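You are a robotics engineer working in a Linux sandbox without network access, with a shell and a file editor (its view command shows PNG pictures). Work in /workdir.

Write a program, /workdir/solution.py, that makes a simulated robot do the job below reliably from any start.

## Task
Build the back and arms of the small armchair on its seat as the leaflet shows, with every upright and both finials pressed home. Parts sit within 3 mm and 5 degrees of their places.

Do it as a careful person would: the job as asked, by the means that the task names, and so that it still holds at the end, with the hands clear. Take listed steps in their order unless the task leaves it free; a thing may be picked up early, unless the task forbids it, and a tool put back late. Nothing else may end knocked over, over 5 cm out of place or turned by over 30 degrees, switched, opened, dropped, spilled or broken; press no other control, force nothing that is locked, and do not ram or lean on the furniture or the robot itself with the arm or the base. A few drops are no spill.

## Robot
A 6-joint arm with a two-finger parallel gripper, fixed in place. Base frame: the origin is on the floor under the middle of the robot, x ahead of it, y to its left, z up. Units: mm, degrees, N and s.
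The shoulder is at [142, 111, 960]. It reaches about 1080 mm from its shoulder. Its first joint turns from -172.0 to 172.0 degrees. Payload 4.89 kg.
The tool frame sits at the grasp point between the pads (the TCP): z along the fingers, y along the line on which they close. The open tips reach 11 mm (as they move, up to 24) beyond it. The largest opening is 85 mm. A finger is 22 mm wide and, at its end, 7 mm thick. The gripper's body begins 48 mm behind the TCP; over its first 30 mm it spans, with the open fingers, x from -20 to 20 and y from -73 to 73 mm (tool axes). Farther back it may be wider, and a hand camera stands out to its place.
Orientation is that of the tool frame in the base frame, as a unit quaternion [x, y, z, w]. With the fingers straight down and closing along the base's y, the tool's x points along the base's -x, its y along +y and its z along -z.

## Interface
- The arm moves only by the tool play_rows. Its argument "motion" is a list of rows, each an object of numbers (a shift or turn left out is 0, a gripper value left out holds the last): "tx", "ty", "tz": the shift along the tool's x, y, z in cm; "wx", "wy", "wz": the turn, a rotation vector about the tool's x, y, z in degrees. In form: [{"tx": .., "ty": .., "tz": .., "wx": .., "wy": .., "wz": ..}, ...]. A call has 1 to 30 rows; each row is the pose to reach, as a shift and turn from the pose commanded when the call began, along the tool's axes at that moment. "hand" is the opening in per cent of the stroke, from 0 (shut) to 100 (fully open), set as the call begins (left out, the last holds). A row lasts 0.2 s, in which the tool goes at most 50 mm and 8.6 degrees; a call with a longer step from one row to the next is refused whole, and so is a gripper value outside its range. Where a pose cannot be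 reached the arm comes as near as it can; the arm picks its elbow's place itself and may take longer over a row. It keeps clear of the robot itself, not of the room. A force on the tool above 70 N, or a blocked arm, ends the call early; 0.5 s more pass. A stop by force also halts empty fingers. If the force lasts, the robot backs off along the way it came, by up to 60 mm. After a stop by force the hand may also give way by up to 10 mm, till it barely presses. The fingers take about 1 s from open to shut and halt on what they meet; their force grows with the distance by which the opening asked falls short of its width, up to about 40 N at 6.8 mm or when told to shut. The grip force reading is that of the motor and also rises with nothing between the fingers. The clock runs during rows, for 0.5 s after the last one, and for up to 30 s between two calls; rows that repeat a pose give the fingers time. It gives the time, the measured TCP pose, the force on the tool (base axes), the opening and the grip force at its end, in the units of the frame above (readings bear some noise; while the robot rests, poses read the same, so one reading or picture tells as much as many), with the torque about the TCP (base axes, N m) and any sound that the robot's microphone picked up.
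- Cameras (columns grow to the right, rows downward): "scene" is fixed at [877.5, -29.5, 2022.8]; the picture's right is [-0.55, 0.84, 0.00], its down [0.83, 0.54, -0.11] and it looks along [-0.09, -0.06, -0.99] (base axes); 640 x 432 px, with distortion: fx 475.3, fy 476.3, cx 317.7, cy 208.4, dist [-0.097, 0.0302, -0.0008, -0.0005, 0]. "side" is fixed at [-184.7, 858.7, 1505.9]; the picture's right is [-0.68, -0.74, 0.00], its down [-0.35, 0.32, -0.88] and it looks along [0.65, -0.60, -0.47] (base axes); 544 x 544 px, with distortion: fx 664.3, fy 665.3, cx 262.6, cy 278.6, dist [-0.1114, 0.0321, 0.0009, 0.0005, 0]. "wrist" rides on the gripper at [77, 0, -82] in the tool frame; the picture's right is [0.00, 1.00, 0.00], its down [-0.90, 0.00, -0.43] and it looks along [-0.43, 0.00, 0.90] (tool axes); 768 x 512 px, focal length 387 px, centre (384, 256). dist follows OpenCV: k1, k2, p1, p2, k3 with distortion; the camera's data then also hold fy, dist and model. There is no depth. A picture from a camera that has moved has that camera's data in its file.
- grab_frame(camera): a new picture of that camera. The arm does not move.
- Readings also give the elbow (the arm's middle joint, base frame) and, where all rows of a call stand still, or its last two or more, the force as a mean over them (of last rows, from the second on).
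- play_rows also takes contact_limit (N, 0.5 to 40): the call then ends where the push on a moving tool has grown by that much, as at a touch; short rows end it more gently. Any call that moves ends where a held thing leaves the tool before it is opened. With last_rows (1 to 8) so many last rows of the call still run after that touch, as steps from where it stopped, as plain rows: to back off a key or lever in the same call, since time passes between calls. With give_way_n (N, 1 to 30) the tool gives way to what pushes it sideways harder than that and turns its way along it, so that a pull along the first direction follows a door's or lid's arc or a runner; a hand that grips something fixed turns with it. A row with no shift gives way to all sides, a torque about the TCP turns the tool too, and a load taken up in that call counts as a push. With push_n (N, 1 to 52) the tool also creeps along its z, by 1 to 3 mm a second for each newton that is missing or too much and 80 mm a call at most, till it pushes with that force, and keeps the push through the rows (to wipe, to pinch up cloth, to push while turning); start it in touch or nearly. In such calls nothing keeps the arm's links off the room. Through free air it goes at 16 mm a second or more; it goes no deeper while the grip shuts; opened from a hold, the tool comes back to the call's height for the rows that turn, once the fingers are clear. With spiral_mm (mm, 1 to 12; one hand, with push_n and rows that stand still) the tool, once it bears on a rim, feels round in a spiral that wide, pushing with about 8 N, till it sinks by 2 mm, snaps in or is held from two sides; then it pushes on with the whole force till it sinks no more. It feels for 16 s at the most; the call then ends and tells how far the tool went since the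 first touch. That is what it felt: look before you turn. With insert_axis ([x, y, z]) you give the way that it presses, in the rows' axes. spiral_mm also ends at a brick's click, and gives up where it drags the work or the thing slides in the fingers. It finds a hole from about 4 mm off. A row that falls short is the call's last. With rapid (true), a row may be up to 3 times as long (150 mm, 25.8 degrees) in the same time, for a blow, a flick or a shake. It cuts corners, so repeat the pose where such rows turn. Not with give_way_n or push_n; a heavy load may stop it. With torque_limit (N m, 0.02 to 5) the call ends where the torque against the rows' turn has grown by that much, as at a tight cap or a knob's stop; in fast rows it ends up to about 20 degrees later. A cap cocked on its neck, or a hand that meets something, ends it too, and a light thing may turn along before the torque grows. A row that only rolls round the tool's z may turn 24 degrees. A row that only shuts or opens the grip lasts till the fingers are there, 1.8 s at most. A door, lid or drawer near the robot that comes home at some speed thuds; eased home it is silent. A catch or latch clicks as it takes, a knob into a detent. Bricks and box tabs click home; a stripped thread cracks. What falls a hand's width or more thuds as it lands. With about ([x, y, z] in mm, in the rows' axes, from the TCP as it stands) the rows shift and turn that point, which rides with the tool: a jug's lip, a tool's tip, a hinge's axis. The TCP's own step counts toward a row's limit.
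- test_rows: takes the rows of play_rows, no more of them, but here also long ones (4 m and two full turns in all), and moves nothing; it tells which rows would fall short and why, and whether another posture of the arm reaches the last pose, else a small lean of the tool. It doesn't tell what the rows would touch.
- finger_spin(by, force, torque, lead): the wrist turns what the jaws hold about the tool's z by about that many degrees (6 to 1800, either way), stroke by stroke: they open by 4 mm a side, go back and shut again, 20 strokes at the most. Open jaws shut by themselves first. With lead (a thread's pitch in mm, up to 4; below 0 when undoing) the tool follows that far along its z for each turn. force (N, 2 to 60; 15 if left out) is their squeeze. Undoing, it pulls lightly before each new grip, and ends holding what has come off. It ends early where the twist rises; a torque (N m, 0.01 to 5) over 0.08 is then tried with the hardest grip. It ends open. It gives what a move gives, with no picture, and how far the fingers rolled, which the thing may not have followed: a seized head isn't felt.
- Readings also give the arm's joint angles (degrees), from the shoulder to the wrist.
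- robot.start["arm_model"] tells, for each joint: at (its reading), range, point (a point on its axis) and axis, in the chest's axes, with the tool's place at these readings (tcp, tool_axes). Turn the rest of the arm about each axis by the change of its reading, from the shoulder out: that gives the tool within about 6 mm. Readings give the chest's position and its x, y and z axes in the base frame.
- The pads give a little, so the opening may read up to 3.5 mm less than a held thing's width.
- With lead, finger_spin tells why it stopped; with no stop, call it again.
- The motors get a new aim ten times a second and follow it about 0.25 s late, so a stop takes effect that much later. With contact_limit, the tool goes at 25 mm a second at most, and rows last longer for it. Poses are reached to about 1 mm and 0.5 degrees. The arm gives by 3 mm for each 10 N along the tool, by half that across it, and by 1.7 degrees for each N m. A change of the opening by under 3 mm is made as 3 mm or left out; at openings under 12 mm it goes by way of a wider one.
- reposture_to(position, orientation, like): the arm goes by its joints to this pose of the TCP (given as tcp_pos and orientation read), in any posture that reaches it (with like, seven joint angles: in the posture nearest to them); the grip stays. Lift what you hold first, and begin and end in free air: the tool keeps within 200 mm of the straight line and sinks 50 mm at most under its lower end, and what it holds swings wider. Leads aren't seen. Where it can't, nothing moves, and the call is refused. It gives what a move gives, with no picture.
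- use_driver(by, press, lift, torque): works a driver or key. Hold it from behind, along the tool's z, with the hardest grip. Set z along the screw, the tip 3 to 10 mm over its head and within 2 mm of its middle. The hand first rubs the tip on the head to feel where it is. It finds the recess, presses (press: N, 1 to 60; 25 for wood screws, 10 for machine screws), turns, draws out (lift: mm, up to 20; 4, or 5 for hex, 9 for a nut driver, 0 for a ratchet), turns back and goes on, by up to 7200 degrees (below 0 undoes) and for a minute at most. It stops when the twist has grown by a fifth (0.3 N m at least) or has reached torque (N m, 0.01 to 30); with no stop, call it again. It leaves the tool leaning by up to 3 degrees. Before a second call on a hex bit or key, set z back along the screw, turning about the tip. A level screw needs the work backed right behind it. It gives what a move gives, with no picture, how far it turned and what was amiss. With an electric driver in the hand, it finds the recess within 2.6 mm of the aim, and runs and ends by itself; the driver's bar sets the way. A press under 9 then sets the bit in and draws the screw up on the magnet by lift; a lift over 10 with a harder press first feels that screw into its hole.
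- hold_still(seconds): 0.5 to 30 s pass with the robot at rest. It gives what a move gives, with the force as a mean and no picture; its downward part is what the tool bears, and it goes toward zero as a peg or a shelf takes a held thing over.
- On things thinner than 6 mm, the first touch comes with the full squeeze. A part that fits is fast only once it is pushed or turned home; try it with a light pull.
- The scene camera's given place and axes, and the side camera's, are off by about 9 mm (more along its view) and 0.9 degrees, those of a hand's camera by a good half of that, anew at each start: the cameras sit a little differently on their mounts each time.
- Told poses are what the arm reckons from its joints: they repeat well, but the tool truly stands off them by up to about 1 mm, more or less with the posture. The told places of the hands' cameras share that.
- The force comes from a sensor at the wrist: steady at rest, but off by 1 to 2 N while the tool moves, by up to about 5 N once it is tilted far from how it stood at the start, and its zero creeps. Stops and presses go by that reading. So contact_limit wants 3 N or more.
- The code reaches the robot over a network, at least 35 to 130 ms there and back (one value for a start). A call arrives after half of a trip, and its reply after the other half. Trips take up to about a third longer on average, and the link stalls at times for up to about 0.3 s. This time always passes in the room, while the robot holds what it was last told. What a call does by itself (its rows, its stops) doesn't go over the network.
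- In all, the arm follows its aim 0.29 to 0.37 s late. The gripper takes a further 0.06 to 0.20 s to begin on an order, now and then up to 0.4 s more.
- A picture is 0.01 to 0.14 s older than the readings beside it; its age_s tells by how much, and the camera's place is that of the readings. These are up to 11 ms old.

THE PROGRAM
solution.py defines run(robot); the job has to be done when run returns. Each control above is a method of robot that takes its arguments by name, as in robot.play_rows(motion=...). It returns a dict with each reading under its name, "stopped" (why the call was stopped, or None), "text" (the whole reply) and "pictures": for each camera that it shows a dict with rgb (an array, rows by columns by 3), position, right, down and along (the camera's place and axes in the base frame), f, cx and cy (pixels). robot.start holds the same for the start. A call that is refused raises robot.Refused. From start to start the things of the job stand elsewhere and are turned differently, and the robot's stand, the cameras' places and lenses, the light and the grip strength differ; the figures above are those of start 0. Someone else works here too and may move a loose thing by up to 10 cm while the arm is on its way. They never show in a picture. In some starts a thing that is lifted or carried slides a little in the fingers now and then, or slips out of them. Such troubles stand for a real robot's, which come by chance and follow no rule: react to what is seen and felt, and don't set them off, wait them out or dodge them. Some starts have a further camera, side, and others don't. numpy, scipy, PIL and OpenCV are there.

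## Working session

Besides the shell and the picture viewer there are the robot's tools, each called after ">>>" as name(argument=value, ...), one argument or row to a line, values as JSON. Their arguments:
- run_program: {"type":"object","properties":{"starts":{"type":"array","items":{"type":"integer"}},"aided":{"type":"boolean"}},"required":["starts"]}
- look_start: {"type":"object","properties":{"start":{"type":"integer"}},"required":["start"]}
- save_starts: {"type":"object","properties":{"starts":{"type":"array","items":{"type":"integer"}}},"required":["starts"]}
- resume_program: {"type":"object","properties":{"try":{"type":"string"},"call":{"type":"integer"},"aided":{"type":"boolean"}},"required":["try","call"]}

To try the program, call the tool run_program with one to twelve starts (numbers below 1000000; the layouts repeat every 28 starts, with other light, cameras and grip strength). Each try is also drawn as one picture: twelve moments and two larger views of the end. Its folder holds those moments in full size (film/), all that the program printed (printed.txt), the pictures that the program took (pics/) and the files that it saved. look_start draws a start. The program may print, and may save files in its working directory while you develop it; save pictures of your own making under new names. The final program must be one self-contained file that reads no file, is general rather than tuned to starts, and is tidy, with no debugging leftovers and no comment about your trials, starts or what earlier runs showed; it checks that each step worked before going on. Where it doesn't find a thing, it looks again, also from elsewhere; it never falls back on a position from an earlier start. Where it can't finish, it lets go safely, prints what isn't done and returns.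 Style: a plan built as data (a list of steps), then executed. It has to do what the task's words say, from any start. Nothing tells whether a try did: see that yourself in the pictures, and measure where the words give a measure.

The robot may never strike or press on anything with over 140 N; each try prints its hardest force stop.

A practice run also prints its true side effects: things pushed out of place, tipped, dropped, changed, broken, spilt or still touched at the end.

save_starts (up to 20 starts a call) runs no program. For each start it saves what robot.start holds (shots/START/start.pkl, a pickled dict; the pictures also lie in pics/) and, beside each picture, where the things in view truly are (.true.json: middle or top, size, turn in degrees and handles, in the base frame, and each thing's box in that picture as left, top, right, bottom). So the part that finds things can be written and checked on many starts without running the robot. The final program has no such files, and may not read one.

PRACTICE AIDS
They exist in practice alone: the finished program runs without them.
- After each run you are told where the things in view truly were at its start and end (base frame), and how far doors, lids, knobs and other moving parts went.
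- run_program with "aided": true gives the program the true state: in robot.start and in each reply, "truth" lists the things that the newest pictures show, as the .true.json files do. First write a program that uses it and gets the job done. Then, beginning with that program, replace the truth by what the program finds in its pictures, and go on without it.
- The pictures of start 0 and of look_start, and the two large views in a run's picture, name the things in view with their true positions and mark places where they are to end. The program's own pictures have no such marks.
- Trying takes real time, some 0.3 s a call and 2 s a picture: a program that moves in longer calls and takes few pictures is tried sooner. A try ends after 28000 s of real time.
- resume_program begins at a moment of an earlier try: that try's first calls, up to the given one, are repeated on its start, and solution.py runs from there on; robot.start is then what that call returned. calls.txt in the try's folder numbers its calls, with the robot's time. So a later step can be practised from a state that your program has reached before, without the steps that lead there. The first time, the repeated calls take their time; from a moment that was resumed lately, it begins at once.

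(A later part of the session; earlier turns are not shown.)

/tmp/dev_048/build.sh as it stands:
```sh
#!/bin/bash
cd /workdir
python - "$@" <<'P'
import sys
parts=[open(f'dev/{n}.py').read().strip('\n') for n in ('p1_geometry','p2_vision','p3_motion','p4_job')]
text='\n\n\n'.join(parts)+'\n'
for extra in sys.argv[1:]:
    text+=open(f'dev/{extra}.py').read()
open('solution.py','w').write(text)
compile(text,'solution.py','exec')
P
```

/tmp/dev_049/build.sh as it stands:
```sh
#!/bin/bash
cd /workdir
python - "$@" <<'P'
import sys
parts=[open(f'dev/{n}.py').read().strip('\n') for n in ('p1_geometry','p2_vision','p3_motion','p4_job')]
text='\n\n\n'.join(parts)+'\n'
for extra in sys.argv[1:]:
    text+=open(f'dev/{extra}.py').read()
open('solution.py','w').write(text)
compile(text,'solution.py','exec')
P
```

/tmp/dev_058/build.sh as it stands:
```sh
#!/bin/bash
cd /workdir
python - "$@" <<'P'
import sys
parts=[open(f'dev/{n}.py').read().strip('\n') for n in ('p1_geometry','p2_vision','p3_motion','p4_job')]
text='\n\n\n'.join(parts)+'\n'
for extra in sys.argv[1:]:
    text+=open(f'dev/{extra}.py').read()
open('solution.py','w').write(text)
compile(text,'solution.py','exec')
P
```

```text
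.                                                                                                                                                                                                                                                                                                                                                                                                                                                                                                                                                                                                                                                                                                                            
calls 940 real 1746 cpu 74

start 142: the program ran to its end; ended at 1706 s after 957 calls; force stops 0; side effects: none; picture: runs/066_start142/film.png
truly, at the start (base frame, mm): chair arm middle [787.0, -388.0, 749.0], turned -102.0 degrees; chair arm middle [734.0, -526.0, 749.0], turned -91.0 degrees; curved crest rail middle [888.0, 450.0, 761.0], turned 14.0 degrees; back post middle [838.0, 279.0, 883.0], turned -98.0 degrees; back post middle [831.0, 224.0, 883.0], turned -98.0 degrees; long spindle middle [783.0, 287.0, 863.0], turned -98.0 degrees; long spindle middle [775.0, 232.0, 863.0], turned -98.0 degrees; long spindle middle [727.0, 295.0, 863.0], turned -98.0 degrees; long spindle middle [720.0, 239.0, 863.0], turned -98.0 degrees; long spindle middle [668.0, 275.0, 863.0], turned -98.0 degrees; arm stump middle [785.0, -234.0, 814.0], turned -89.0 degrees; arm stump middle [786.0, -290.0, 814.0], turned -89.0 degrees; short spindle middle [729.0, -235.0, 814.0], turned -89.0 degrees; short spindle middle [730.0, -291.0, 814.0], turned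 -89.0 degrees; ball finial middle [673.0, -236.0, 791.0], turned -89.0 degrees; ball finial middle [674.0, -292.0, 791.0], turned -89.0 degrees
truly, at the end (base frame, mm): chair arm middle [759.0, -121.0, 876.0], turned -90.0 degrees; chair arm middle [759.0, 120.0, 876.0], turned -90.0 degrees; curved crest rail middle [855.0, 0.0, 983.0], turned -90.0 degrees; back post middle [848.0, 120.0, 882.0], turned -148.0 degrees; back post middle [848.0, -120.0, 882.0], turned -127.0 degrees; long spindle middle [863.0, 76.0, 861.0], turned -119.0 degrees; long spindle middle [863.0, -76.0, 861.0], turned -116.0 degrees; long spindle middle [871.0, 38.0, 861.0], turned -129.0 degrees; long spindle middle [871.0, -38.0, 861.0], turned -110.0 degrees; long spindle middle [874.0, 0.0, 861.0], turned -122.0 degrees; arm stump middle [682.0, -120.0, 812.0], turned -84.0 degrees; arm stump middle [682.0, 120.0, 812.0], turned -32.0 degrees; short spindle middle [765.0, -120.0, 812.0], turned -80.0 degrees; short spindle middle [765.0, 120.0, 812.0], turned -57.0 degrees; ball finial middle [848.0, -120.0, 1020.0], turned -79.0 degrees; ball finial middle [848.0, 120.0, 1020.0], turned -52.0 degrees
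 ] share 0.92 yaw -25.2 
[943] fit#92 see_in_hand 0.87 ball finial moved [ 0.7  0.1 -0.  -0.1 -0.  -0. ] share 0.87 yaw 13.8 
[947]    shift<feel_down<_feel2 {'contact_limit': 5} [ 840.7  119.  1038.9] F [ 0.9  1.9 -0.1] M0.30 gap 26.8 23.0   
[948]    shift<feel_down<_feel2 {'contact_limit': 5} [ 841.1  119.1 1034.6] F [1.3 1.5 1.2] M0.22 gap 26.8 23.3 stopped in row 7: touch  
[948] left 0.2
[949]    shift<press<press_in  [ 841.1  119.1 1034.3] F [1.2 1.5 5.5] M0.18 gap 26.8 22.5   
[950]    shift<press<press_in  [ 841.2  119.3 1033.6] F [1.6 1.6 8.2] M0.20 gap 26.8 22.6   
[951]    shift<press<press_in  [ 841.   119.2 1033.1] F [ 3.2  2.4 11.6] M0.15 gap 26.8 23.1   
[952]    shift<press<press_in  [ 841.5  119.1 1032.3] F [ 3.5  2.8 13.8] M0.20 gap 26.8 22.9  snap 
[953]    shift<relax<press  [ 841.9  119.  1032.3] F [2.3 1.5 6.1] M0.13 gap 26.8 22.7   
[954]    shift<relax<press  [ 842.   118.9 1032.3] F [1.8 1.2 1.1] M0.13 gap 26.8 22.3   
[955]    set_gap<let_go<press_in {'hand': 45.9} [ 842.   119.  1032.3] F [1.  1.4 0.1] M0.20 gap 39.1 0.0   
.                                                                                                                                                                                                                                                                                                                                                                                                                                                                                                                                                                                                                                                                                                                            
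.                                                                                                                                                                                                                                                                                                                                                                                                                                                                                                                                                                                                                                                                                                                            
calls 957 real 1666 cpu 116

start 143: the program ran to its end; ended at 1695 s after 966 calls; force stops 0; side effects: none; picture: runs/066_start143/film.png
truly, at the start (base frame, mm): chair arm middle [762.0, -448.0, 749.0], turned -101.0 degrees; chair arm middle [726.0, -608.0, 749.0], turned -71.0 degrees; curved crest rail middle [739.0, 421.0, 761.0], turned -29.0 degrees; back post middle [814.0, 276.0, 883.0], turned -79.0 degrees; back post middle [825.0, 221.0, 883.0], turned -79.0 degrees; long spindle middle [759.0, 265.0, 863.0], turned -79.0 degrees; long spindle middle [770.0, 210.0, 863.0], turned -79.0 degrees; long spindle middle [704.0, 254.0, 863.0], turned -79.0 degrees; long spindle middle [715.0, 199.0, 863.0], turned -79.0 degrees; long spindle middle [655.0, 216.0, 863.0], turned -79.0 degrees; arm stump middle [820.0, -261.0, 814.0], turned -76.0 degrees; arm stump middle [834.0, -316.0, 814.0], turned -76.0 degrees; short spindle middle [766.0, -275.0, 814.0], turned -76.0 degrees; short spindle middle [779.0, -329.0, 814.0], turned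 -76.0 degrees; ball finial middle [712.0, -288.0, 791.0], turned -76.0 degrees; ball finial middle [725.0, -342.0, 791.0], turned -76.0 degrees
truly, at the end (base frame, mm): chair arm middle [660.0, -170.0, 876.0], turned -90.0 degrees; chair arm middle [659.0, 70.0, 876.0], turned -90.0 degrees; curved crest rail middle [755.0, -50.0, 983.0], turned -90.0 degrees; back post middle [747.0, 70.0, 882.0], turned -138.0 degrees; back post middle [748.0, -170.0, 882.0], turned -73.0 degrees; long spindle middle [763.0, 26.0, 861.0], turned -162.0 degrees; long spindle middle [764.0, -126.0, 861.0], turned -41.0 degrees; long spindle middle [771.0, -12.0, 861.0], turned -157.0 degrees; long spindle middle [772.0, -88.0, 861.0], turned -34.0 degrees; long spindle middle [774.0, -50.0, 861.0], turned -106.0 degrees; arm stump middle [582.0, -170.0, 812.0], turned -100.0 degrees; arm stump middle [581.0, 70.0, 812.0], turned -117.0 degrees; short spindle middle [665.0, -170.0, 812.0], turned -71.0 degrees; short spindle middle [664.0, 70.0, 812.0], turned -44.0 degrees; ball finial middle [748.0, -170.0, 1020.0], turned -77.0 degrees; ball finial middle [747.0, 70.0, 1020.0], turned -43.0 degrees
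0 
[952] fit#87 see_in_hand 0.82 0.92 ball finial moved [ 0.4  0.1 -0.7 -0.   0.   0. ] share 0.91 yaw 5.7 
[956]    shift<feel_down<_feel2 {'contact_limit': 5} [ 740.5   69.2 1040.5] F [-0.4 -1.5 -2.2] M0.40 gap 26.5 36.2   
[957]    shift<feel_down<_feel2 {'contact_limit': 5} [ 740.9   69.4 1034.2] F [ 0.1 -1.2 -0.7] M0.34 gap 26.5 35.9 stopped in row 8: touch  
[957] left -0.6
[958]    shift<press<press_in  [ 740.8   69.4 1034. ] F [ 0.2 -1.1  4.1] M0.33 gap 26.5 35.3   
[959]    shift<press<press_in  [ 740.7   69.4 1033.9] F [ 0.1 -1.   7.9] M0.35 gap 26.5 35.8   
[960]    shift<press<press_in  [ 740.7   69.3 1033.8] F [-0.1 -1.1 11.3] M0.42 gap 26.5 35.7   
[961]    shift<press<press_in  [ 740.9   69.7 1032.7] F [ 1.1 -0.3 15.1] M0.47 gap 26.5 36.0  snap 
[962]    shift<relax<press  [ 741.    69.7 1032.8] F [-0.2 -1.1  2.1] M0.47 gap 26.5 35.9   
[963]    shift<relax<press  [ 741.    69.7 1032.8] F [-0.  -1.   0.5] M0.37 gap 26.5 36.1   
[964]    set_gap<let_go<press_in {'hand': 45.9} [ 740.9   69.7 1032.5] F [-0.5 -1.4 -1.9] M0.40 gap 39.4 0.1   
.                                                                                                                                                                                                                                                                                                                                                                                                                                                                                                                                                                                                                                                                                                                            
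.                                                                                                                                                                                                                                                                                                                                                                                                                                                                                                                                                                                                                                                                                                                            
calls 966 real 1643 cpu 68

start 144: the program ran to its end; ended at 1872 s after 1022 calls; force stops 0; side effects: none; picture: runs/066_start144/film.png
truly, at the start (base frame, mm): chair arm middle [819.0, -433.0, 749.0], turned -90.0 degrees; chair arm middle [791.0, -559.0, 749.0], turned -126.0 degrees; curved crest rail middle [986.0, 67.0, 761.0], turned 93.0 degrees; back post middle [841.0, 229.0, 883.0], turned -92.0 degrees; back post middle [839.0, 173.0, 883.0], turned -92.0 degrees; long spindle middle [785.0, 230.0, 863.0], turned -92.0 degrees; long spindle middle [783.0, 174.0, 863.0], turned -92.0 degrees; long spindle middle [729.0, 232.0, 863.0], turned -92.0 degrees; long spindle middle [727.0, 176.0, 863.0], turned -92.0 degrees; long spindle middle [672.0, 206.0, 863.0], turned -92.0 degrees; arm stump middle [924.0, -286.0, 814.0], turned -92.0 degrees; arm stump middle [923.0, -342.0, 814.0], turned -92.0 degrees; short spindle middle [868.0, -285.0, 814.0], turned -92.0 degrees; short spindle middle [867.0, -341.0, 814.0], turned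 -92.0 degrees; ball finial middle [812.0, -283.0, 791.0], turned -92.0 degrees; ball finial middle [811.0, -339.0, 791.0], turned -92.0 degrees
truly, at the end (base frame, mm): chair arm middle [758.0, -170.0, 876.0], turned -90.0 degrees; chair arm middle [759.0, 69.0, 876.0], turned -90.0 degrees; curved crest rail middle [855.0, -50.0, 983.0], turned -90.0 degrees; back post middle [848.0, 70.0, 882.0], turned -148.0 degrees; back post middle [848.0, -170.0, 882.0], turned -71.0 degrees; long spindle middle [863.0, 26.0, 861.0], turned -107.0 degrees; long spindle middle [863.0, -126.0, 861.0], turned -44.0 degrees; long spindle middle [871.0, -12.0, 861.0], turned -115.0 degrees; long spindle middle [871.0, -88.0, 862.0], turned -37.0 degrees; long spindle middle [874.0, -50.0, 861.0], turned -113.0 degrees; arm stump middle [682.0, -170.0, 812.0], turned -92.0 degrees; arm stump middle [682.0, 70.0, 812.0], turned -99.0 degrees; short spindle middle [765.0, -170.0, 812.0], turned -87.0 degrees; short spindle middle [765.0, 70.0, 813.0], turned -64.0 degrees; ball finial middle [848.0, -170.0, 1020.0], turned -62.0 degrees; ball finial middle [848.0, 70.0, 1020.0], turned -74.0 degrees
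 fit#97 see_in_hand 0.95 ball finial moved [ 0.3  0.2  0.   0.  -0.   0. ] share 0.95 yaw -4.6 
[1012]    shift<feel_down<_feel2 {'contact_limit': 5} [ 840.    70.7 1039.2] F [-0.6 -1.2  0.9] M0.18 gap 26.8 28.1   
[1013]    shift<feel_down<_feel2 {'contact_limit': 5} [ 840.3   70.7 1033.9] F [-0.2 -1.1  1.2] M0.18 gap 26.4 28.2 stopped in row 8: touch  
[1013] left -0.5
[1014]    shift<press<press_in  [ 840.3   70.6 1033.8] F [-0.  -0.8  4.3] M0.17 gap 26.4 27.6   
[1015]    shift<press<press_in  [ 840.3   70.6 1033.5] F [ 0.5 -0.9  9.5] M0.16 gap 26.4 27.9   
[1016]    shift<press<press_in  [ 840.2   70.6 1033.4] F [ 0.7 -0.8 13.1] M0.12 gap 26.4 27.3   
[1017]    shift<press<press_in  [ 840.5   70.8 1032.4] F [ 1.7 -1.2 16.1] M0.14 gap 26.4 27.8  snap 
[1018]    shift<relax<press  [ 840.6   70.7 1032.4] F [ 0.3 -1.4  6.3] M0.19 gap 26.4 27.7   
[1019]    shift<relax<press  [ 840.6   70.7 1032.5] F [-0.1 -1.4  1.3] M0.20 gap 26.4 27.9   
[1020]    set_gap<let_go<press_in {'hand': 45.9} [ 840.6   70.7 1032.5] F [-0.2 -1.3  0.8] M0.21 gap 38.7 0.0   
.                                                                                                                                                                                                                                                                                                                                                                                                                                                                                                                                                                                                                                                                                                                            
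.                                                                                                                                                                                                                                                                                                                                                                                                                                                                                                                                                                                                                                                                                                                            
calls 1022 real 1783 cpu 116

start 145: the program ran to its end; ended at 1612 s after 960 calls; force stops 0; side effects: none; picture: runs/066_start145/film.png
truly, at the start (base frame, mm): chair arm middle [724.0, -345.0, 749.0], turned -92.0 degrees; chair arm middle [728.0, -467.0, 749.0], turned -95.0 degrees; curved crest rail middle [693.0, 484.0, 761.0], turned -169.0 degrees; back post middle [801.0, 364.0, 883.0], turned -95.0 degrees; back post middle [797.0, 308.0, 883.0], turned -95.0 degrees; long spindle middle [746.0, 368.0, 863.0], turned -95.0 degrees; long spindle middle [741.0, 312.0, 863.0], turned -95.0 degrees; long spindle middle [690.0, 373.0, 863.0], turned -95.0 degrees; long spindle middle [685.0, 317.0, 863.0], turned -95.0 degrees; long spindle middle [632.0, 350.0, 863.0], turned -95.0 degrees; arm stump middle [853.0, -197.0, 814.0], turned -90.0 degrees; arm stump middle [853.0, -253.0, 814.0], turned -90.0 degrees; short spindle middle [797.0, -197.0, 814.0], turned -90.0 degrees; short spindle middle [797.0, -253.0, 814.0], turned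 -90.0 degrees; ball finial middle [741.0, -196.0, 791.0], turned -90.0 degrees; ball finial middle [741.0, -252.0, 791.0], turned -90.0 degrees
truly, at the end (base frame, mm): chair arm middle [709.0, -70.0, 876.0], turned -90.0 degrees; chair arm middle [709.0, 170.0, 876.0], turned -90.0 degrees; curved crest rail middle [805.0, 50.0, 983.0], turned -90.0 degrees; back post middle [798.0, 170.0, 882.0], turned -157.0 degrees; back post middle [798.0, -70.0, 882.0], turned -72.0 degrees; long spindle middle [813.0, 126.0, 861.0], turned -174.0 degrees; long spindle middle [814.0, -26.0, 861.0], turned -61.0 degrees; long spindle middle [821.0, 88.0, 861.0], turned -134.0 degrees; long spindle middle [821.0, 12.0, 861.0], turned -51.0 degrees; long spindle middle [824.0, 50.0, 861.0], turned -125.0 degrees; arm stump middle [632.0, -70.0, 812.0], turned -83.0 degrees; arm stump middle [632.0, 170.0, 812.0], turned -87.0 degrees; short spindle middle [715.0, -70.0, 812.0], turned -81.0 degrees; short spindle middle [714.0, 170.0, 812.0], turned -57.0 degrees; ball finial middle [798.0, 170.0, 1020.0], turned -62.0 degrees; ball finial middle [798.0, -70.0, 1020.0], turned -90.0 degrees
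 167.7 1032.9] F [ 2.2 -0.6  0.1] M0.10 gap 25.6 26.9 stopped in row 9: touch  
[948] left 0.2
[949]    shift<press<press_in  [ 792.1  167.7 1032.8] F [ 2.  -0.6  4.9] M0.09 gap 25.6 26.8   
[950]    shift<press<press_in  [ 792.1  167.6 1032.5] F [ 1.9 -0.6  8.2] M0.07 gap 25.6 26.5   
[951]    shift<press<press_in  [ 792.2  167.6 1032.1] F [ 1.9 -0.4 11.6] M0.04 gap 25.6 26.9   
[952]    shift<press<press_in  [ 792.3  167.4 1031.3] F [ 2.  -0.1 14.8] M0.05 gap 25.6 26.8   
[953]    shift<press<press_in  [ 792.1  167.9 1030.5] F [ 2.2  0.1 16.8] M0.06 gap 25.6 26.6   
[954]    shift<press<press_in  [ 791.7  168.  1029.9] F [ 1.5  0.3 20.2] M0.09 gap 25.9 26.8   
[955]    shift<press<press_in  [ 792.2  168.1 1029. ] F [ 2.2  0.7 23.2] M0.03 gap 25.9 27.5  snap 
[956]    shift<relax<press  [ 792.3  168.1 1029. ] F [ 1.6 -0.2  7.3] M0.05 gap 25.9 26.6   
[957]    shift<relax<press  [ 792.4  168.1 1029.1] F [ 1.6 -0.3  2.4] M0.04 gap 25.9 26.4   
[958]    set_gap<let_go<press_in {'hand': 45.9} [ 792.3  168.1 1028.4] F [ 2.  -0.5  0.7] M0.29 gap 39.6 0.0   
.                                                                                                                                                                                                                                                                                                                                                                                                                                                                                                                                                                                                                                                                                                                            
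.                                                                                                                                                                                                                                                                                                                                                                                                                                                                                                                                                                                                                                                                                                                            
calls 960 real 1625 cpu 76

start 146: the program ran to its end; ended at 1839 s after 1010 calls; force stops 0; side effects: none; picture: runs/066_start146/film.png
truly, at the start (base frame, mm): chair arm middle [777.0, -490.0, 749.0], turned -96.0 degrees; chair arm middle [841.0, -641.0, 749.0], turned 42.0 degrees; curved crest rail middle [705.0, 303.0, 761.0], turned -6.0 degrees; back post middle [858.0, 185.0, 883.0], turned -86.0 degrees; back post middle [862.0, 129.0, 883.0], turned -86.0 degrees; long spindle middle [803.0, 181.0, 863.0], turned -86.0 degrees; long spindle middle [807.0, 125.0, 863.0], turned -86.0 degrees; long spindle middle [747.0, 177.0, 863.0], turned -86.0 degrees; long spindle middle [751.0, 121.0, 863.0], turned -86.0 degrees; long spindle middle [693.0, 145.0, 863.0], turned -86.0 degrees; arm stump middle [789.0, -330.0, 814.0], turned -84.0 degrees; arm stump middle [795.0, -385.0, 814.0], turned -84.0 degrees; short spindle middle [733.0, -336.0, 814.0], turned -84.0 degrees; short spindle middle [739.0, -392.0, 814.0], turned -84.0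 degrees; ball finial middle [678.0, -342.0, 791.0], turned -84.0 degrees; ball finial middle [684.0, -398.0, 791.0], turned -84.0 degrees
truly, at the end (base frame, mm): chair arm middle [708.0, 20.0, 876.0], turned -90.0 degrees; chair arm middle [709.0, -220.0, 876.0], turned -90.0 degrees; curved crest rail middle [805.0, -100.0, 983.0], turned -90.0 degrees; back post middle [798.0, 20.0, 882.0], turned -133.0 degrees; back post middle [797.0, -220.0, 882.0], turned -116.0 degrees; long spindle middle [813.0, -24.0, 861.0], turned -167.0 degrees; long spindle middle [813.0, -176.0, 861.0], turned -94.0 degrees; long spindle middle [821.0, -62.0, 861.0], turned -111.0 degrees; long spindle middle [821.0, -138.0, 861.0], turned -41.0 degrees; long spindle middle [824.0, -100.0, 861.0], turned -108.0 degrees; arm stump middle [632.0, -220.0, 812.0], turned -75.0 degrees; arm stump middle [632.0, 20.0, 812.0], turned -104.0 degrees; short spindle middle [715.0, -220.0, 812.0], turned -75.0 degrees; short spindle middle [715.0, 20.0, 812.0], turned -51.0 degrees; ball finial middle [797.0, -220.0, 1020.0], turned -101.0 degrees; ball finial middle [798.0, 20.0, 1020.0], turned -43.0 degrees
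8]    shift<press<press_in  [ 790.    20.1 1033.7] F [-0.8  1.3  5.5] M0.24 gap 26.5 44.5   
[999]    shift<press<press_in  [ 789.9   20.  1033.6] F [-0.8  1.5  9.2] M0.23 gap 26.5 44.7   
[1000]    shift<press<press_in  [ 789.8   20.  1033.5] F [-0.9  1.6 12.6] M0.27 gap 26.5 44.9   
[1001]    shift<press<press_in  [ 789.6   19.9 1032.3] F [-0.9  1.1 16.4] M0.26 gap 26.5 45.1   
[1002]    shift<press<press_in  [ 789.5   19.8 1032.3] F [-0.8  1.3 20. ] M0.30 gap 26.5 44.8   
[1003]    shift<press<press_in  [ 789.3   19.5 1032.2] F [-0.9  1.4 25. ] M0.34 gap 26.5 45.0   
[1004]    shift<press<press_in  [ 790.4   19.7 1032.1] F [ 2.5  0.5 28.5] M0.29 gap 26.5 44.7  snap 
[1005]    shift<relax<press  [ 791.7   19.3 1032.6] F [2.6 0.1 9.1] M0.24 gap 26.5 44.5   
[1006]    shift<relax<press  [ 792.4   19.2 1032.6] F [2.  0.9 2.5] M0.28 gap 26.5 44.9   
[1007]    shift<relax<press  [ 792.4   19.2 1032.6] F [ 1.6 -0.2  0.6] M0.27 gap 26.5 44.9   
[1008]    set_gap<let_go<press_in {'hand': 45.9} [ 791.8   20.  1032.6] F [-0.9  1.1 -0.5] M0.22 gap 39.2 0.1   
.                                                                                                                                                                                                                                                                                                                                                                                                                                                                                                                                                                                                                                                                                                                            
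.                                                                                                                                                                                                                                                                                                                                                                                                                                                                                                                                                                                                                                                                                                                            
calls 1010 real 1788 cpu 124

start 147: the program ran to its end; ended at 1819 s after 1006 calls; force stops 0; side effects: none; picture: runs/066_start147/film.png
truly, at the start (base frame, mm): chair arm middle [791.0, -418.0, 749.0], turned -90.0 degrees; chair arm middle [791.0, -499.0, 749.0], turned -86.0 degrees; curved crest rail middle [916.0, 348.0, 761.0], turned -176.0 degrees; back post middle [885.0, 219.0, 883.0], turned -92.0 degrees; back post middle [883.0, 163.0, 883.0], turned -92.0 degrees; long spindle middle [829.0, 222.0, 863.0], turned -92.0 degrees; long spindle middle [827.0, 166.0, 863.0], turned -92.0 degrees; long spindle middle [773.0, 224.0, 863.0], turned -92.0 degrees; long spindle middle [771.0, 168.0, 863.0], turned -92.0 degrees; long spindle middle [716.0, 198.0, 863.0], turned -92.0 degrees; arm stump middle [918.0, -288.0, 814.0], turned -95.0 degrees; arm stump middle [913.0, -344.0, 814.0], turned -95.0 degrees; short spindle middle [862.0, -283.0, 814.0], turned -95.0 degrees; short spindle middle [858.0, -339.0, 814.0], turned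 -95.0 degrees; ball finial middle [807.0, -279.0, 791.0], turned -95.0 degrees; ball finial middle [802.0, -335.0, 791.0], turned -95.0 degrees
truly, at the end (base frame, mm): chair arm middle [809.0, -170.0, 876.0], turned -90.0 degrees; chair arm middle [809.0, 70.0, 876.0], turned -90.0 degrees; curved crest rail middle [906.0, -50.0, 983.0], turned -90.0 degrees; back post middle [898.0, 70.0, 882.0], turned -142.0 degrees; back post middle [898.0, -170.0, 882.0], turned -115.0 degrees; long spindle middle [914.0, 26.0, 861.0], turned -106.0 degrees; long spindle middle [914.0, -126.0, 861.0], turned -53.0 degrees; long spindle middle [922.0, -12.0, 861.0], turned -115.0 degrees; long spindle middle [922.0, -88.0, 861.0], turned -46.0 degrees; long spindle middle [924.0, -50.0, 861.0], turned -111.0 degrees; arm stump middle [733.0, -170.0, 812.0], turned -90.0 degrees; arm stump middle [732.0, 70.0, 812.0], turned -102.0 degrees; short spindle middle [816.0, -170.0, 812.0], turned -88.0 degrees; short spindle middle [815.0, 70.0, 812.0], turned -67.0 degrees; ball finial middle [898.0, -170.0, 1020.0], turned -101.0 degrees; ball finial middle [898.0, 70.0, 1020.0], turned -82.0 degrees
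[991] fit#91 see_in_hand 0.95 ball finial moved [ 0.3  0.1 -0.   0.   0.  -0. ] share 0.95 yaw -10.2 
[995]    shift<feel_down<_feel2 {'contact_limit': 5} [ 890.5   70.4 1040.6] F [ 0.6 -0.3  0.7] M0.09 gap 26.5 33.5   
[996]    shift<feel_down<_feel2 {'contact_limit': 5} [ 890.8   70.3 1035.3] F [ 1.5 -0.6  1.7] M0.11 gap 26.5 33.9 stopped in row 8: touch  
[996] left -0.1
[997]    shift<press<press_in  [ 890.7   70.4 1035. ] F [ 2.3 -0.8  6.2] M0.10 gap 26.5 33.9   
[998]    shift<press<press_in  [ 890.9   70.5 1034.7] F [ 2.  -0.7  8.8] M0.08 gap 26.5 33.5   
[999]    shift<press<press_in  [ 890.8   70.5 1034.4] F [ 1.8 -0.5 12.1] M0.04 gap 26.5 33.8   
[1000]    shift<press<press_in  [ 890.8   70.3 1033.7] F [ 4.7 -2.  15.2] M0.02 gap 26.5 33.6  snap 
[1001]    shift<relax<press  [ 891.3   70.2 1033.7] F [ 3.  -0.5  6.3] M0.14 gap 26.5 34.0   
[1002]    shift<relax<press  [ 891.5   70.1 1033.7] F [ 2.9 -0.2  3.5] M0.23 gap 26.5 33.5   
[1003]    set_gap<let_go<press_in {'hand': 45.9} [ 891.3   70.2 1032.7] F [ 1.  -0.1  0.8] M0.09 gap 39.8 0.0   
.                                                                                                                                                                                                                                                                                                                                                                                                                                                                                                                                                                                                                                                                                                                            
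.                                                                                                                                                                                                                                                                                                                                                                                                                                                                                                                                                                                                                                                                                                                            
calls 1006 real 1909 cpu 104

start 148: the program ran to its end; ended at 1681 s after 887 calls; force stops 0; side effects: none; picture: runs/066_start148/film.png
truly, at the start (base frame, mm): chair arm middle [693.0, -484.0, 749.0], turned -76.0 degrees; chair arm middle [656.0, -582.0, 749.0], turned 89.0 degrees; curved crest rail middle [840.0, 297.0, 761.0], turned -10.0 degrees; back post middle [755.0, 194.0, 883.0], turned -84.0 degrees; back post middle [761.0, 138.0, 883.0], turned -84.0 degrees; long spindle middle [700.0, 188.0, 863.0], turned -84.0 degrees; long spindle middle [705.0, 132.0, 863.0], turned -84.0 degrees; long spindle middle [644.0, 182.0, 863.0], turned -84.0 degrees; long spindle middle [650.0, 126.0, 863.0], turned -84.0 degrees; long spindle middle [591.0, 148.0, 863.0], turned -84.0 degrees; arm stump middle [773.0, -326.0, 814.0], turned -89.0 degrees; arm stump middle [774.0, -381.0, 814.0], turned -89.0 degrees; short spindle middle [717.0, -327.0, 814.0], turned -89.0 degrees; short spindle middle [718.0, -383.0, 814.0], turned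 -89.0 degrees; ball finial middle [661.0, -328.0, 791.0], turned -89.0 degrees; ball finial middle [662.0, -384.0, 791.0], turned -89.0 degrees
truly, at the end (base frame, mm): chair arm middle [709.0, -220.0, 876.0], turned -90.0 degrees; chair arm middle [709.0, 20.0, 876.0], turned -90.0 degrees; curved crest rail middle [805.0, -100.0, 983.0], turned -90.0 degrees; back post middle [798.0, 20.0, 882.0], turned -129.0 degrees; back post middle [798.0, -220.0, 882.0], turned -116.0 degrees; long spindle middle [814.0, -24.0, 861.0], turned -103.0 degrees; long spindle middle [814.0, -176.0, 861.0], turned -54.0 degrees; long spindle middle [821.0, -62.0, 861.0], turned -112.0 degrees; long spindle middle [821.0, -138.0, 861.0], turned -92.0 degrees; long spindle middle [824.0, -100.0, 861.0], turned -102.0 degrees; arm stump middle [632.0, -220.0, 812.0], turned -96.0 degrees; arm stump middle [632.0, 20.0, 812.0], turned -99.0 degrees; short spindle middle [715.0, -220.0, 812.0], turned -81.0 degrees; short spindle middle [715.0, 20.0, 812.0], turned -56.0 degrees; ball finial middle [799.0, -220.0, 1020.0], turned -70.0 degrees; ball finial middle [798.0, 20.0, 1020.0], turned -43.0 degrees
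 -32.4 
[874] fit#94 see_in_hand 0.96 ball finial moved [-0.3 -0.3 -0.   0.   0.  -0. ] share 0.96 yaw 11.2 
[877]    shift<feel_down<_feel2 {'contact_limit': 5} [ 789.7   18.9 1039.6] F [-0.4 -1.3  1.3] M0.17 gap 26.9 30.8   
[878]    shift<feel_down<_feel2 {'contact_limit': 5} [ 790.1   18.8 1034.5] F [-0.5 -1.   2.5] M0.13 gap 26.9 30.8 stopped in row 8: touch  
[878] left 0.0
[879]    shift<press<press_in  [ 790.1   19.  1034.3] F [-0.1 -0.8  7.2] M0.14 gap 26.9 30.5   
[880]    shift<press<press_in  [ 790.1   18.9 1034.3] F [-0.4 -0.7 10.6] M0.14 gap 26.9 30.5   
[881]    shift<press<press_in  [ 790.1   18.8 1034.1] F [-0.7 -0.5 15.4] M0.15 gap 26.9 30.7   
[882]    shift<press<press_in  [ 790.4   19.1 1032.7] F [ 0.8  0.4 16.7] M0.18 gap 26.9 30.6  snap 
[883]    shift<relax<press  [ 790.5   19.1 1032.8] F [-0.3 -0.9  7.2] M0.11 gap 26.9 30.9   
[884]    shift<relax<press  [ 790.5   19.1 1032.8] F [ 0.1 -1.   2.2] M0.07 gap 26.9 31.2   
[885]    set_gap<let_go<press_in {'hand': 45.9} [ 790.5   19.1 1032.8] F [-0.2 -1.1  1.4] M0.17 gap 38.7 0.0   
.                                                                                                                                                                                                                                                                                                                                                                                                                                                                                                                                                                                                                                                                                                                            
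.                                                                                                                                                                                                                                                                                                                                                                                                                                                                                                                                                                                                                                                                                                                            
calls 887 real 1650 cpu 82
```

```bash
cd /workdir && cp -r dev /tmp/dev_066; python dev/t_ends.py '066_*' | cut -c1-220; python dev/steps.py '066_*' | cut -c1-260; grep -c TROUBLE runs/066_*/printed.txt; grep -h "TROUBLE\|HOPFAIL\|Stopped" runs/066_*/printed.txt | cut -c1-170; grep DRAG /tmp/mock.txt | cut -c1-200
```

```text
066_start137 ..............|14:<[711] chair arm isn't where it was> <[713] chair arm isn't where it was> ok...
066_start138 .|1:<[46] hand was stopped>...|5:TO 13 4*.|7:HOP[431] slid(-30,1°) TO 14 4*..........
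066_start139 ..............|14:slid(-10,-1°) <[721] chair arm has slid> PUT PUT ok..|17:11 11 7 T*
066_start140 ........|8:HOP[477] 4*.....|14:DRAG DRAG DRAG DRAG ok|15:PUT PUT ok..
066_start141 ...|3:13 14 5*...........|15:ok L7 L8 L8 L2..
066_start142 ........|8:TO 13 4*.....|14:<[755] chair arm isn't where it was> <[757] chair arm isn't where it was> ok...
066_start143 ..................
066_start144 .|1:<[34] crest rail isn't where it was> PUT PUT|2:TO 13 5*.|4:TO 11*........|13:<[750] chair arm isn't where it was> <[752] chair arm isn't where it was> ok....
066_start145 .....|5:14 13 13 4*.......|13:<[690] hand was stopped> ok...|17:11 8 0*
066_start146 .|1:PUT PUT....|6:13 13 13 4*.|8:TO 10*.........
066_start147 ...|3:7*...........|15:<[839] crest rail isn't where it was> PUT PUT ok..
066_start148 ..|2:14 13*..|5:14 13 11*.........|15:<[739] crest rail isn't where it was> <[742] crest rail isn't where it was> ok..
runs/066_start137/printed.txt:2
runs/066_start138/printed.txt:1
runs/066_start139/printed.txt:1
runs/066_start140/printed.txt:0
runs/066_start141/printed.txt:0
runs/066_start142/printed.txt:2
runs/066_start143/printed.txt:0
runs/066_start144/printed.txt:3
runs/066_start145/printed.txt:1
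runs/066_start146/printed.txt:0
runs/066_start147/printed.txt:1
runs/066_start148/printed.txt:2
[711] TROUBLE the chair arm isn't where it was in confirm<come_to<grasp<take
[713] TROUBLE the chair arm isn't where it was in confirm<come_to<grasp<take
[46] TROUBLE the hand was stopped in row 24: the held thing left the tool; the commanded pose is now the measured one in glide<travel<put_down<relocate
[431] HOPFAIL [ 758.2 -171.1  860.3] 22.8
[721] TROUBLE the chair arm has slid in the fingers in slip_over<thread<carry_out<_carry2
[477] HOPFAIL [851.5  70.6 860.5] 24.4
[755] TROUBLE the chair arm isn't where it was in confirm<come_to<grasp<take
[757] TROUBLE the chair arm isn't where it was in confirm<come_to<grasp<take
[34] TROUBLE the crest rail isn't where it was in confirm<come_to<grasp<take
[750] TROUBLE the chair arm isn't where it was in confirm<come_to<grasp<take
[752] TROUBLE the chair arm isn't where it was in confirm<come_to<grasp<take
[690] TROUBLE the hand was stopped in row 7: the held thing left the tool; the commanded pose is now the measured one in glide<travel<slip_over<thread
[839] TROUBLE the crest rail isn't where it was in confirm<come_to<grasp<take
[739] TROUBLE the crest rail isn't where it was in confirm<come_to<grasp<take
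[742] TROUBLE the crest rail isn't where it was in confirm<come_to<grasp<take
0 [899. -42.] 12/12 12/6 12/6 12/6 12/9 12/9 12/12 12/12 12/12 12/12 12/12 12(-115,0,-0,0)/12 v9 v49 DRAG55 DRAG55 12(-115,0,-0,0)/12 v9 v49 12(0,-90,-0,0)->[760. 440.] 12(43,98,-30,0)/9 v30 v50 12(30
11 [ 899. -150.] 12/12 12/9 12/3 12/6 12/6 12/9 12/12 12/12 12/12 12/12 12/12 12(-117,0,10,0)/12 v9 v49 DRAG55 DRAG55 DRAG55 12(-115,0,-0,0)/12 v9 v49 12(0,90,-0,0)->[800. 280.] 12(13,92,-30,0)/12 v30
16 [ 898. -150.] 12(-3,90,30,0)->[720. 320.] 12/12 12/6 12/6 12/6 12/9 12/9 12/12 12/12 12/12 12/12 12/12 DRAG55 12(-111,0,-15,0)/12 v9 v49 12(-117,0,10,0)/12 v9 v49 12(13,92,-30,0)/12 v30 v50 12(30)/
```

```bash
cd /workdir && sed -i 's/print(("." + " " \* 700 + "\\n") \* 2, end="")/print(("." + " " * 700 + "\\n") * 5, end="")/' dev/tail.py && grep -n '700' dev/tail.py && dev/build.sh tail
```

```text
280:    print(("." + " " * 700 + "\n") * 5, end="")
```

>>> run_program(
  starts=[149,150,151,152,153,154,155,156,157,158,159,160],
  aided=false,
)

```text
start 149: the program ran to its end; ended at 1728 s after 981 calls; force stops 0; side effects: none; picture: runs/067_start149/film.png
truly, at the start (base frame, mm): chair arm middle [834.0, -371.0, 749.0], turned -89.0 degrees; chair arm middle [744.0, -503.0, 749.0], turned -105.0 degrees; curved crest rail middle [693.0, 441.0, 761.0], turned -179.0 degrees; back post middle [813.0, 316.0, 883.0], turned -85.0 degrees; back post middle [818.0, 261.0, 883.0], turned -85.0 degrees; long spindle middle [757.0, 312.0, 863.0], turned -85.0 degrees; long spindle middle [762.0, 256.0, 863.0], turned -85.0 degrees; long spindle middle [701.0, 307.0, 863.0], turned -85.0 degrees; long spindle middle [706.0, 251.0, 863.0], turned -85.0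 degrees; long spindle middle [648.0, 275.0, 863.0], turned -85.0 degrees; arm stump middle [869.0, -233.0, 814.0], turned -88.0 degrees; arm stump middle [871.0, -289.0, 814.0], turned -88.0 degrees; short spindle middle [813.0, -235.0, 814.0], turned -88.0 degrees; short spindle middle [815.0, -291.0, 814.0], turned -88.0 degrees; ball finial middle [757.0, -238.0, 791.0], turned -88.0 degrees; ball finial middle [759.0, -294.0, 791.0], turned -88.0 degrees
truly, at the end (base frame, mm): chair arm middle [709.0, 120.0, 876.0], turned -90.0 degrees; chair arm middle [709.0, -120.0, 876.0], turned -90.0 degrees; curved crest rail middle [805.0, -1.0, 983.0], turned -90.0 degrees; back post middle [799.0, 119.0, 882.0], turned -143.0 degrees; back post middle [798.0, -121.0, 882.0], turned -69.0 degrees; long spindle middle [814.0, 75.0, 861.0], turned -158.0 degrees; long spindle middle [814.0, -77.0, 861.0], turned -47.0 degrees; long spindle middle [822.0, 37.0, 861.0], turned -117.0 degrees; long spindle middle [821.0, -39.0, 861.0], turned -35.0 degrees; long spindle middle [824.0, -1.0, 861.0], turned -106.0 degrees; arm stump middle [632.0, -120.0, 812.0], turned -85.0 degrees; arm stump middle [633.0, 120.0, 812.0], turned -92.0 degrees; short spindle middle [715.0, -120.0, 812.0], turned -81.0 degrees; short spindle middle [716.0, 120.0, 812.0], turned -57.0 degrees; ball finial middle [798.0, -121.0, 1020.0], turned -84.0 degrees; ball finial middle [799.0, 119.0, 1020.0], turned -57.0 degrees
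                                                                                                                                                                                                                                                                                                                                                                              
.                                                                                                                                                                                                                                                                                                                                                                                                                                                                                                                                                                                                                                                                                                                            
.                                                                                                                                                                                                                                                                                                                                                                                                                                                                                                                                                                                                                                                                                                                            
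.                                                                                                                                                                                                                                                                                                                                                                                                                                                                                                                                                                                                                                                                                                                            
calls 981 real 1923 cpu 94

start 150: the program ran to its end; ended at 1650 s after 942 calls; force stops 0; side effects: none; picture: runs/067_start150/film.png
truly, at the start (base frame, mm): chair arm middle [743.0, -547.0, 749.0], turned -88.0 degrees; chair arm middle [652.0, -676.0, 749.0], turned -63.0 degrees; curved crest rail middle [800.0, 282.0, 761.0], turned -161.0 degrees; back post middle [842.0, 162.0, 883.0], turned -86.0 degrees; back post middle [846.0, 107.0, 883.0], turned -86.0 degrees; long spindle middle [786.0, 158.0, 863.0], turned -86.0 degrees; long spindle middle [790.0, 102.0, 863.0], turned -86.0 degrees; long spindle middle [730.0, 154.0, 863.0], turned -86.0 degrees; long spindle middle [734.0, 98.0, 863.0], turned -86.0 degrees; long spindle middle [676.0, 122.0, 863.0], turned -86.0 degrees; arm stump middle [758.0, -368.0, 814.0], turned -93.0 degrees; arm stump middle [755.0, -424.0, 814.0], turned -93.0 degrees; short spindle middle [702.0, -366.0, 814.0], turned -93.0 degrees; short spindle middle [699.0, -422.0, 814.0], turned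 -93.0 degrees; ball finial middle [646.0, -363.0, 791.0], turned -93.0 degrees; ball finial middle [644.0, -419.0, 791.0], turned -93.0 degrees
truly, at the end (base frame, mm): chair arm middle [709.0, -270.0, 877.0], turned -90.0 degrees; chair arm middle [709.0, -31.0, 876.0], turned -90.0 degrees; curved crest rail middle [805.0, -150.0, 983.0], turned -90.0 degrees; back post middle [798.0, -30.0, 882.0], turned -131.0 degrees; back post middle [798.0, -270.0, 882.0], turned -114.0 degrees; long spindle middle [814.0, -74.0, 861.0], turned -160.0 degrees; long spindle middle [814.0, -226.0, 861.0], turned -101.0 degrees; long spindle middle [821.0, -112.0, 861.0], turned -158.0 degrees; long spindle middle [821.0, -188.0, 861.0], turned -89.0 degrees; long spindle middle [824.0, -150.0, 861.0], turned -111.0 degrees; arm stump middle [632.0, -270.0, 813.0], turned -103.0 degrees; arm stump middle [632.0, -30.0, 812.0], turned -109.0 degrees; short spindle middle [715.0, -270.0, 813.0], turned -85.0 degrees; short spindle middle [715.0, -30.0, 812.0], turned -62.0 degrees; ball finial middle [798.0, -270.0, 1020.0], turned -121.0 degrees; ball finial middle [798.0, -30.0, 1020.0], turned -84.0 degrees
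                                                                                                                                                                                                                                                                                                                                                                              
.                                                                                                                                                                                                                                                                                                                                                                                                                                                                                                                                                                                                                                                                                                                            
.                                                                                                                                                                                                                                                                                                                                                                                                                                                                                                                                                                                                                                                                                                                            
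.                                                                                                                                                                                                                                                                                                                                                                                                                                                                                                                                                                                                                                                                                                                            
calls 942 real 1883 cpu 86

start 151: the program ran to its end; ended at 2000 s after 1090 calls; force stops 0; side effects: none; picture: runs/067_start151/film.png
truly, at the start (base frame, mm): chair arm middle [857.0, -545.0, 749.0], turned -91.0 degrees; chair arm middle [876.0, -677.0, 749.0], turned -47.0 degrees; curved crest rail middle [910.0, 290.0, 761.0], turned 175.0 degrees; back post middle [870.0, 149.0, 883.0], turned -88.0 degrees; back post middle [871.0, 93.0, 883.0], turned -88.0 degrees; long spindle middle [814.0, 148.0, 863.0], turned -88.0 degrees; long spindle middle [815.0, 92.0, 863.0], turned -88.0 degrees; long spindle middle [758.0, 146.0, 863.0], turned -88.0 degrees; long spindle middle [759.0, 90.0, 863.0], turned -88.0 degrees; long spindle middle [703.0, 117.0, 863.0], turned -88.0 degrees; arm stump middle [849.0, -372.0, 814.0], turned -79.0 degrees; arm stump middle [859.0, -427.0, 814.0], turned -79.0 degrees; short spindle middle [794.0, -382.0, 814.0], turned -79.0 degrees; short spindle middle [804.0, -437.0, 814.0], turned -79.0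 degrees; ball finial middle [739.0, -393.0, 791.0], turned -79.0 degrees; ball finial middle [749.0, -448.0, 791.0], turned -79.0 degrees
truly, at the end (base frame, mm): chair arm middle [808.0, -270.0, 876.0], turned -90.0 degrees; chair arm middle [808.0, -30.0, 876.0], turned -90.0 degrees; curved crest rail middle [904.0, -150.0, 983.0], turned -90.0 degrees; back post middle [897.0, -30.0, 882.0], turned -132.0 degrees; back post middle [896.0, -270.0, 882.0], turned -114.0 degrees; long spindle middle [912.0, -74.0, 861.0], turned -145.0 degrees; long spindle middle [912.0, -226.0, 861.0], turned -96.0 degrees; long spindle middle [920.0, -112.0, 861.0], turned -109.0 degrees; long spindle middle [920.0, -188.0, 861.0], turned -40.0 degrees; long spindle middle [923.0, -150.0, 861.0], turned -110.0 degrees; arm stump middle [731.0, -270.0, 812.0], turned -86.0 degrees; arm stump middle [731.0, -29.0, 812.0], turned -107.0 degrees; short spindle middle [814.0, -270.0, 812.0], turned -71.0 degrees; short spindle middle [814.0, -30.0, 812.0], turned -51.0 degrees; ball finial middle [896.0, -270.0, 1020.0], turned -75.0 degrees; ball finial middle [897.0, -30.0, 1020.0], turned -52.0 degrees
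                                                                                                                                                                                                                                                                                                                                                                            
.                                                                                                                                                                                                                                                                                                                                                                                                                                                                                                                                                                                                                                                                                                                            
.                                                                                                                                                                                                                                                                                                                                                                                                                                                                                                                                                                                                                                                                                                                            
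.                                                                                                                                                                                                                                                                                                                                                                                                                                                                                                                                                                                                                                                                                                                            
calls 1090 real 2300 cpu 124

start 152: the program ran to its end; ended at 1726 s after 961 calls; force stops 0; side effects: none; picture: runs/067_start152/film.png
truly, at the start (base frame, mm): chair arm middle [786.0, -463.0, 749.0], turned -90.0 degrees; chair arm middle [789.0, -562.0, 749.0], turned -105.0 degrees; curved crest rail middle [922.0, 393.0, 761.0], turned 167.0 degrees; back post middle [811.0, 211.0, 883.0], turned -89.0 degrees; back post middle [812.0, 155.0, 883.0], turned -89.0 degrees; long spindle middle [755.0, 210.0, 863.0], turned -89.0 degrees; long spindle middle [756.0, 154.0, 863.0], turned -89.0 degrees; long spindle middle [699.0, 210.0, 863.0], turned -89.0 degrees; long spindle middle [700.0, 154.0, 863.0], turned -89.0 degrees; long spindle middle [644.0, 181.0, 863.0], turned -89.0 degrees; arm stump middle [823.0, -330.0, 814.0], turned -87.0 degrees; arm stump middle [826.0, -386.0, 814.0], turned -87.0 degrees; short spindle middle [767.0, -334.0, 814.0], turned -87.0 degrees; short spindle middle [771.0, -390.0, 814.0], turned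 -87.0 degrees; ball finial middle [711.0, -337.0, 791.0], turned -87.0 degrees; ball finial middle [715.0, -393.0, 791.0], turned -87.0 degrees
truly, at the end (base frame, mm): chair arm middle [759.0, -220.0, 876.0], turned -90.0 degrees; chair arm middle [759.0, 20.0, 876.0], turned -90.0 degrees; curved crest rail middle [855.0, -100.0, 983.0], turned -90.0 degrees; back post middle [848.0, 20.0, 882.0], turned -133.0 degrees; back post middle [848.0, -220.0, 882.0], turned -116.0 degrees; long spindle middle [864.0, -24.0, 861.0], turned -108.0 degrees; long spindle middle [864.0, -176.0, 862.0], turned -55.0 degrees; long spindle middle [871.0, -62.0, 861.0], turned -116.0 degrees; long spindle middle [871.0, -138.0, 861.0], turned -48.0 degrees; long spindle middle [874.0, -100.0, 861.0], turned -114.0 degrees; arm stump middle [682.0, -220.0, 812.0], turned -88.0 degrees; arm stump middle [682.0, 20.0, 812.0], turned -103.0 degrees; short spindle middle [765.0, -220.0, 812.0], turned -79.0 degrees; short spindle middle [765.0, 20.0, 812.0], turned -56.0 degrees; ball finial middle [848.0, -220.0, 1020.0], turned -78.0 degrees; ball finial middle [848.0, 20.0, 1020.0], turned -48.0 degrees
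                                                                                                                                                                                                                                                                                                                                                                              
.                                                                                                                                                                                                                                                                                                                                                                                                                                                                                                                                                                                                                                                                                                                            
.                                                                                                                                                                                                                                                                                                                                                                                                                                                                                                                                                                                                                                                                                                                            
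.                                                                                                                                                                                                                                                                                                                                                                                                                                                                                                                                                                                                                                                                                                                            
calls 961 real 2015 cpu 91

start 153: the program ran to its end; ended at 1753 s after 990 calls; force stops 0; side effects: none; picture: runs/067_start153/film.png
truly, at the start (base frame, mm): chair arm middle [828.0, -344.0, 749.0], turned -92.0 degrees; chair arm middle [861.0, -470.0, 749.0], turned -70.0 degrees; curved crest rail middle [756.0, 474.0, 761.0], turned -172.0 degrees; back post middle [893.0, 356.0, 883.0], turned -87.0 degrees; back post middle [895.0, 300.0, 883.0], turned -87.0 degrees; long spindle middle [837.0, 353.0, 863.0], turned -87.0 degrees; long spindle middle [839.0, 298.0, 863.0], turned -87.0 degrees; long spindle middle [781.0, 351.0, 863.0], turned -87.0 degrees; long spindle middle [784.0, 295.0, 863.0], turned -87.0 degrees; long spindle middle [726.0, 320.0, 863.0], turned -87.0 degrees; arm stump middle [885.0, -201.0, 814.0], turned -83.0 degrees; arm stump middle [892.0, -256.0, 814.0], turned -83.0 degrees; short spindle middle [829.0, -208.0, 814.0], turned -83.0 degrees; short spindle middle [836.0, -263.0, 814.0], turned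 -83.0 degrees; ball finial middle [774.0, -215.0, 791.0], turned -83.0 degrees; ball finial middle [781.0, -271.0, 791.0], turned -83.0 degrees
truly, at the end (base frame, mm): chair arm middle [758.0, -70.0, 877.0], turned -90.0 degrees; chair arm middle [759.0, 170.0, 876.0], turned -90.0 degrees; curved crest rail middle [854.0, 50.0, 983.0], turned -90.0 degrees; back post middle [848.0, 170.0, 882.0], turned -143.0 degrees; back post middle [847.0, -70.0, 882.0], turned -72.0 degrees; long spindle middle [863.0, 126.0, 861.0], turned -172.0 degrees; long spindle middle [862.0, -26.0, 861.0], turned -45.0 degrees; long spindle middle [871.0, 88.0, 861.0], turned -170.0 degrees; long spindle middle [870.0, 12.0, 861.0], turned -39.0 degrees; long spindle middle [873.0, 50.0, 861.0], turned -108.0 degrees; arm stump middle [680.0, -70.0, 812.0], turned -80.0 degrees; arm stump middle [682.0, 170.0, 812.0], turned -90.0 degrees; short spindle middle [764.0, -70.0, 813.0], turned -75.0 degrees; short spindle middle [765.0, 170.0, 812.0], turned -51.0 degrees; ball finial middle [847.0, -71.0, 1020.0], turned -77.0 degrees; ball finial middle [848.0, 169.0, 1020.0], turned -51.0 degrees
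                                                                                                                                                                                                                                                                                                                                                                             
.                                                                                                                                                                                                                                                                                                                                                                                                                                                                                                                                                                                                                                                                                                                            
.                                                                                                                                                                                                                                                                                                                                                                                                                                                                                                                                                                                                                                                                                                                            
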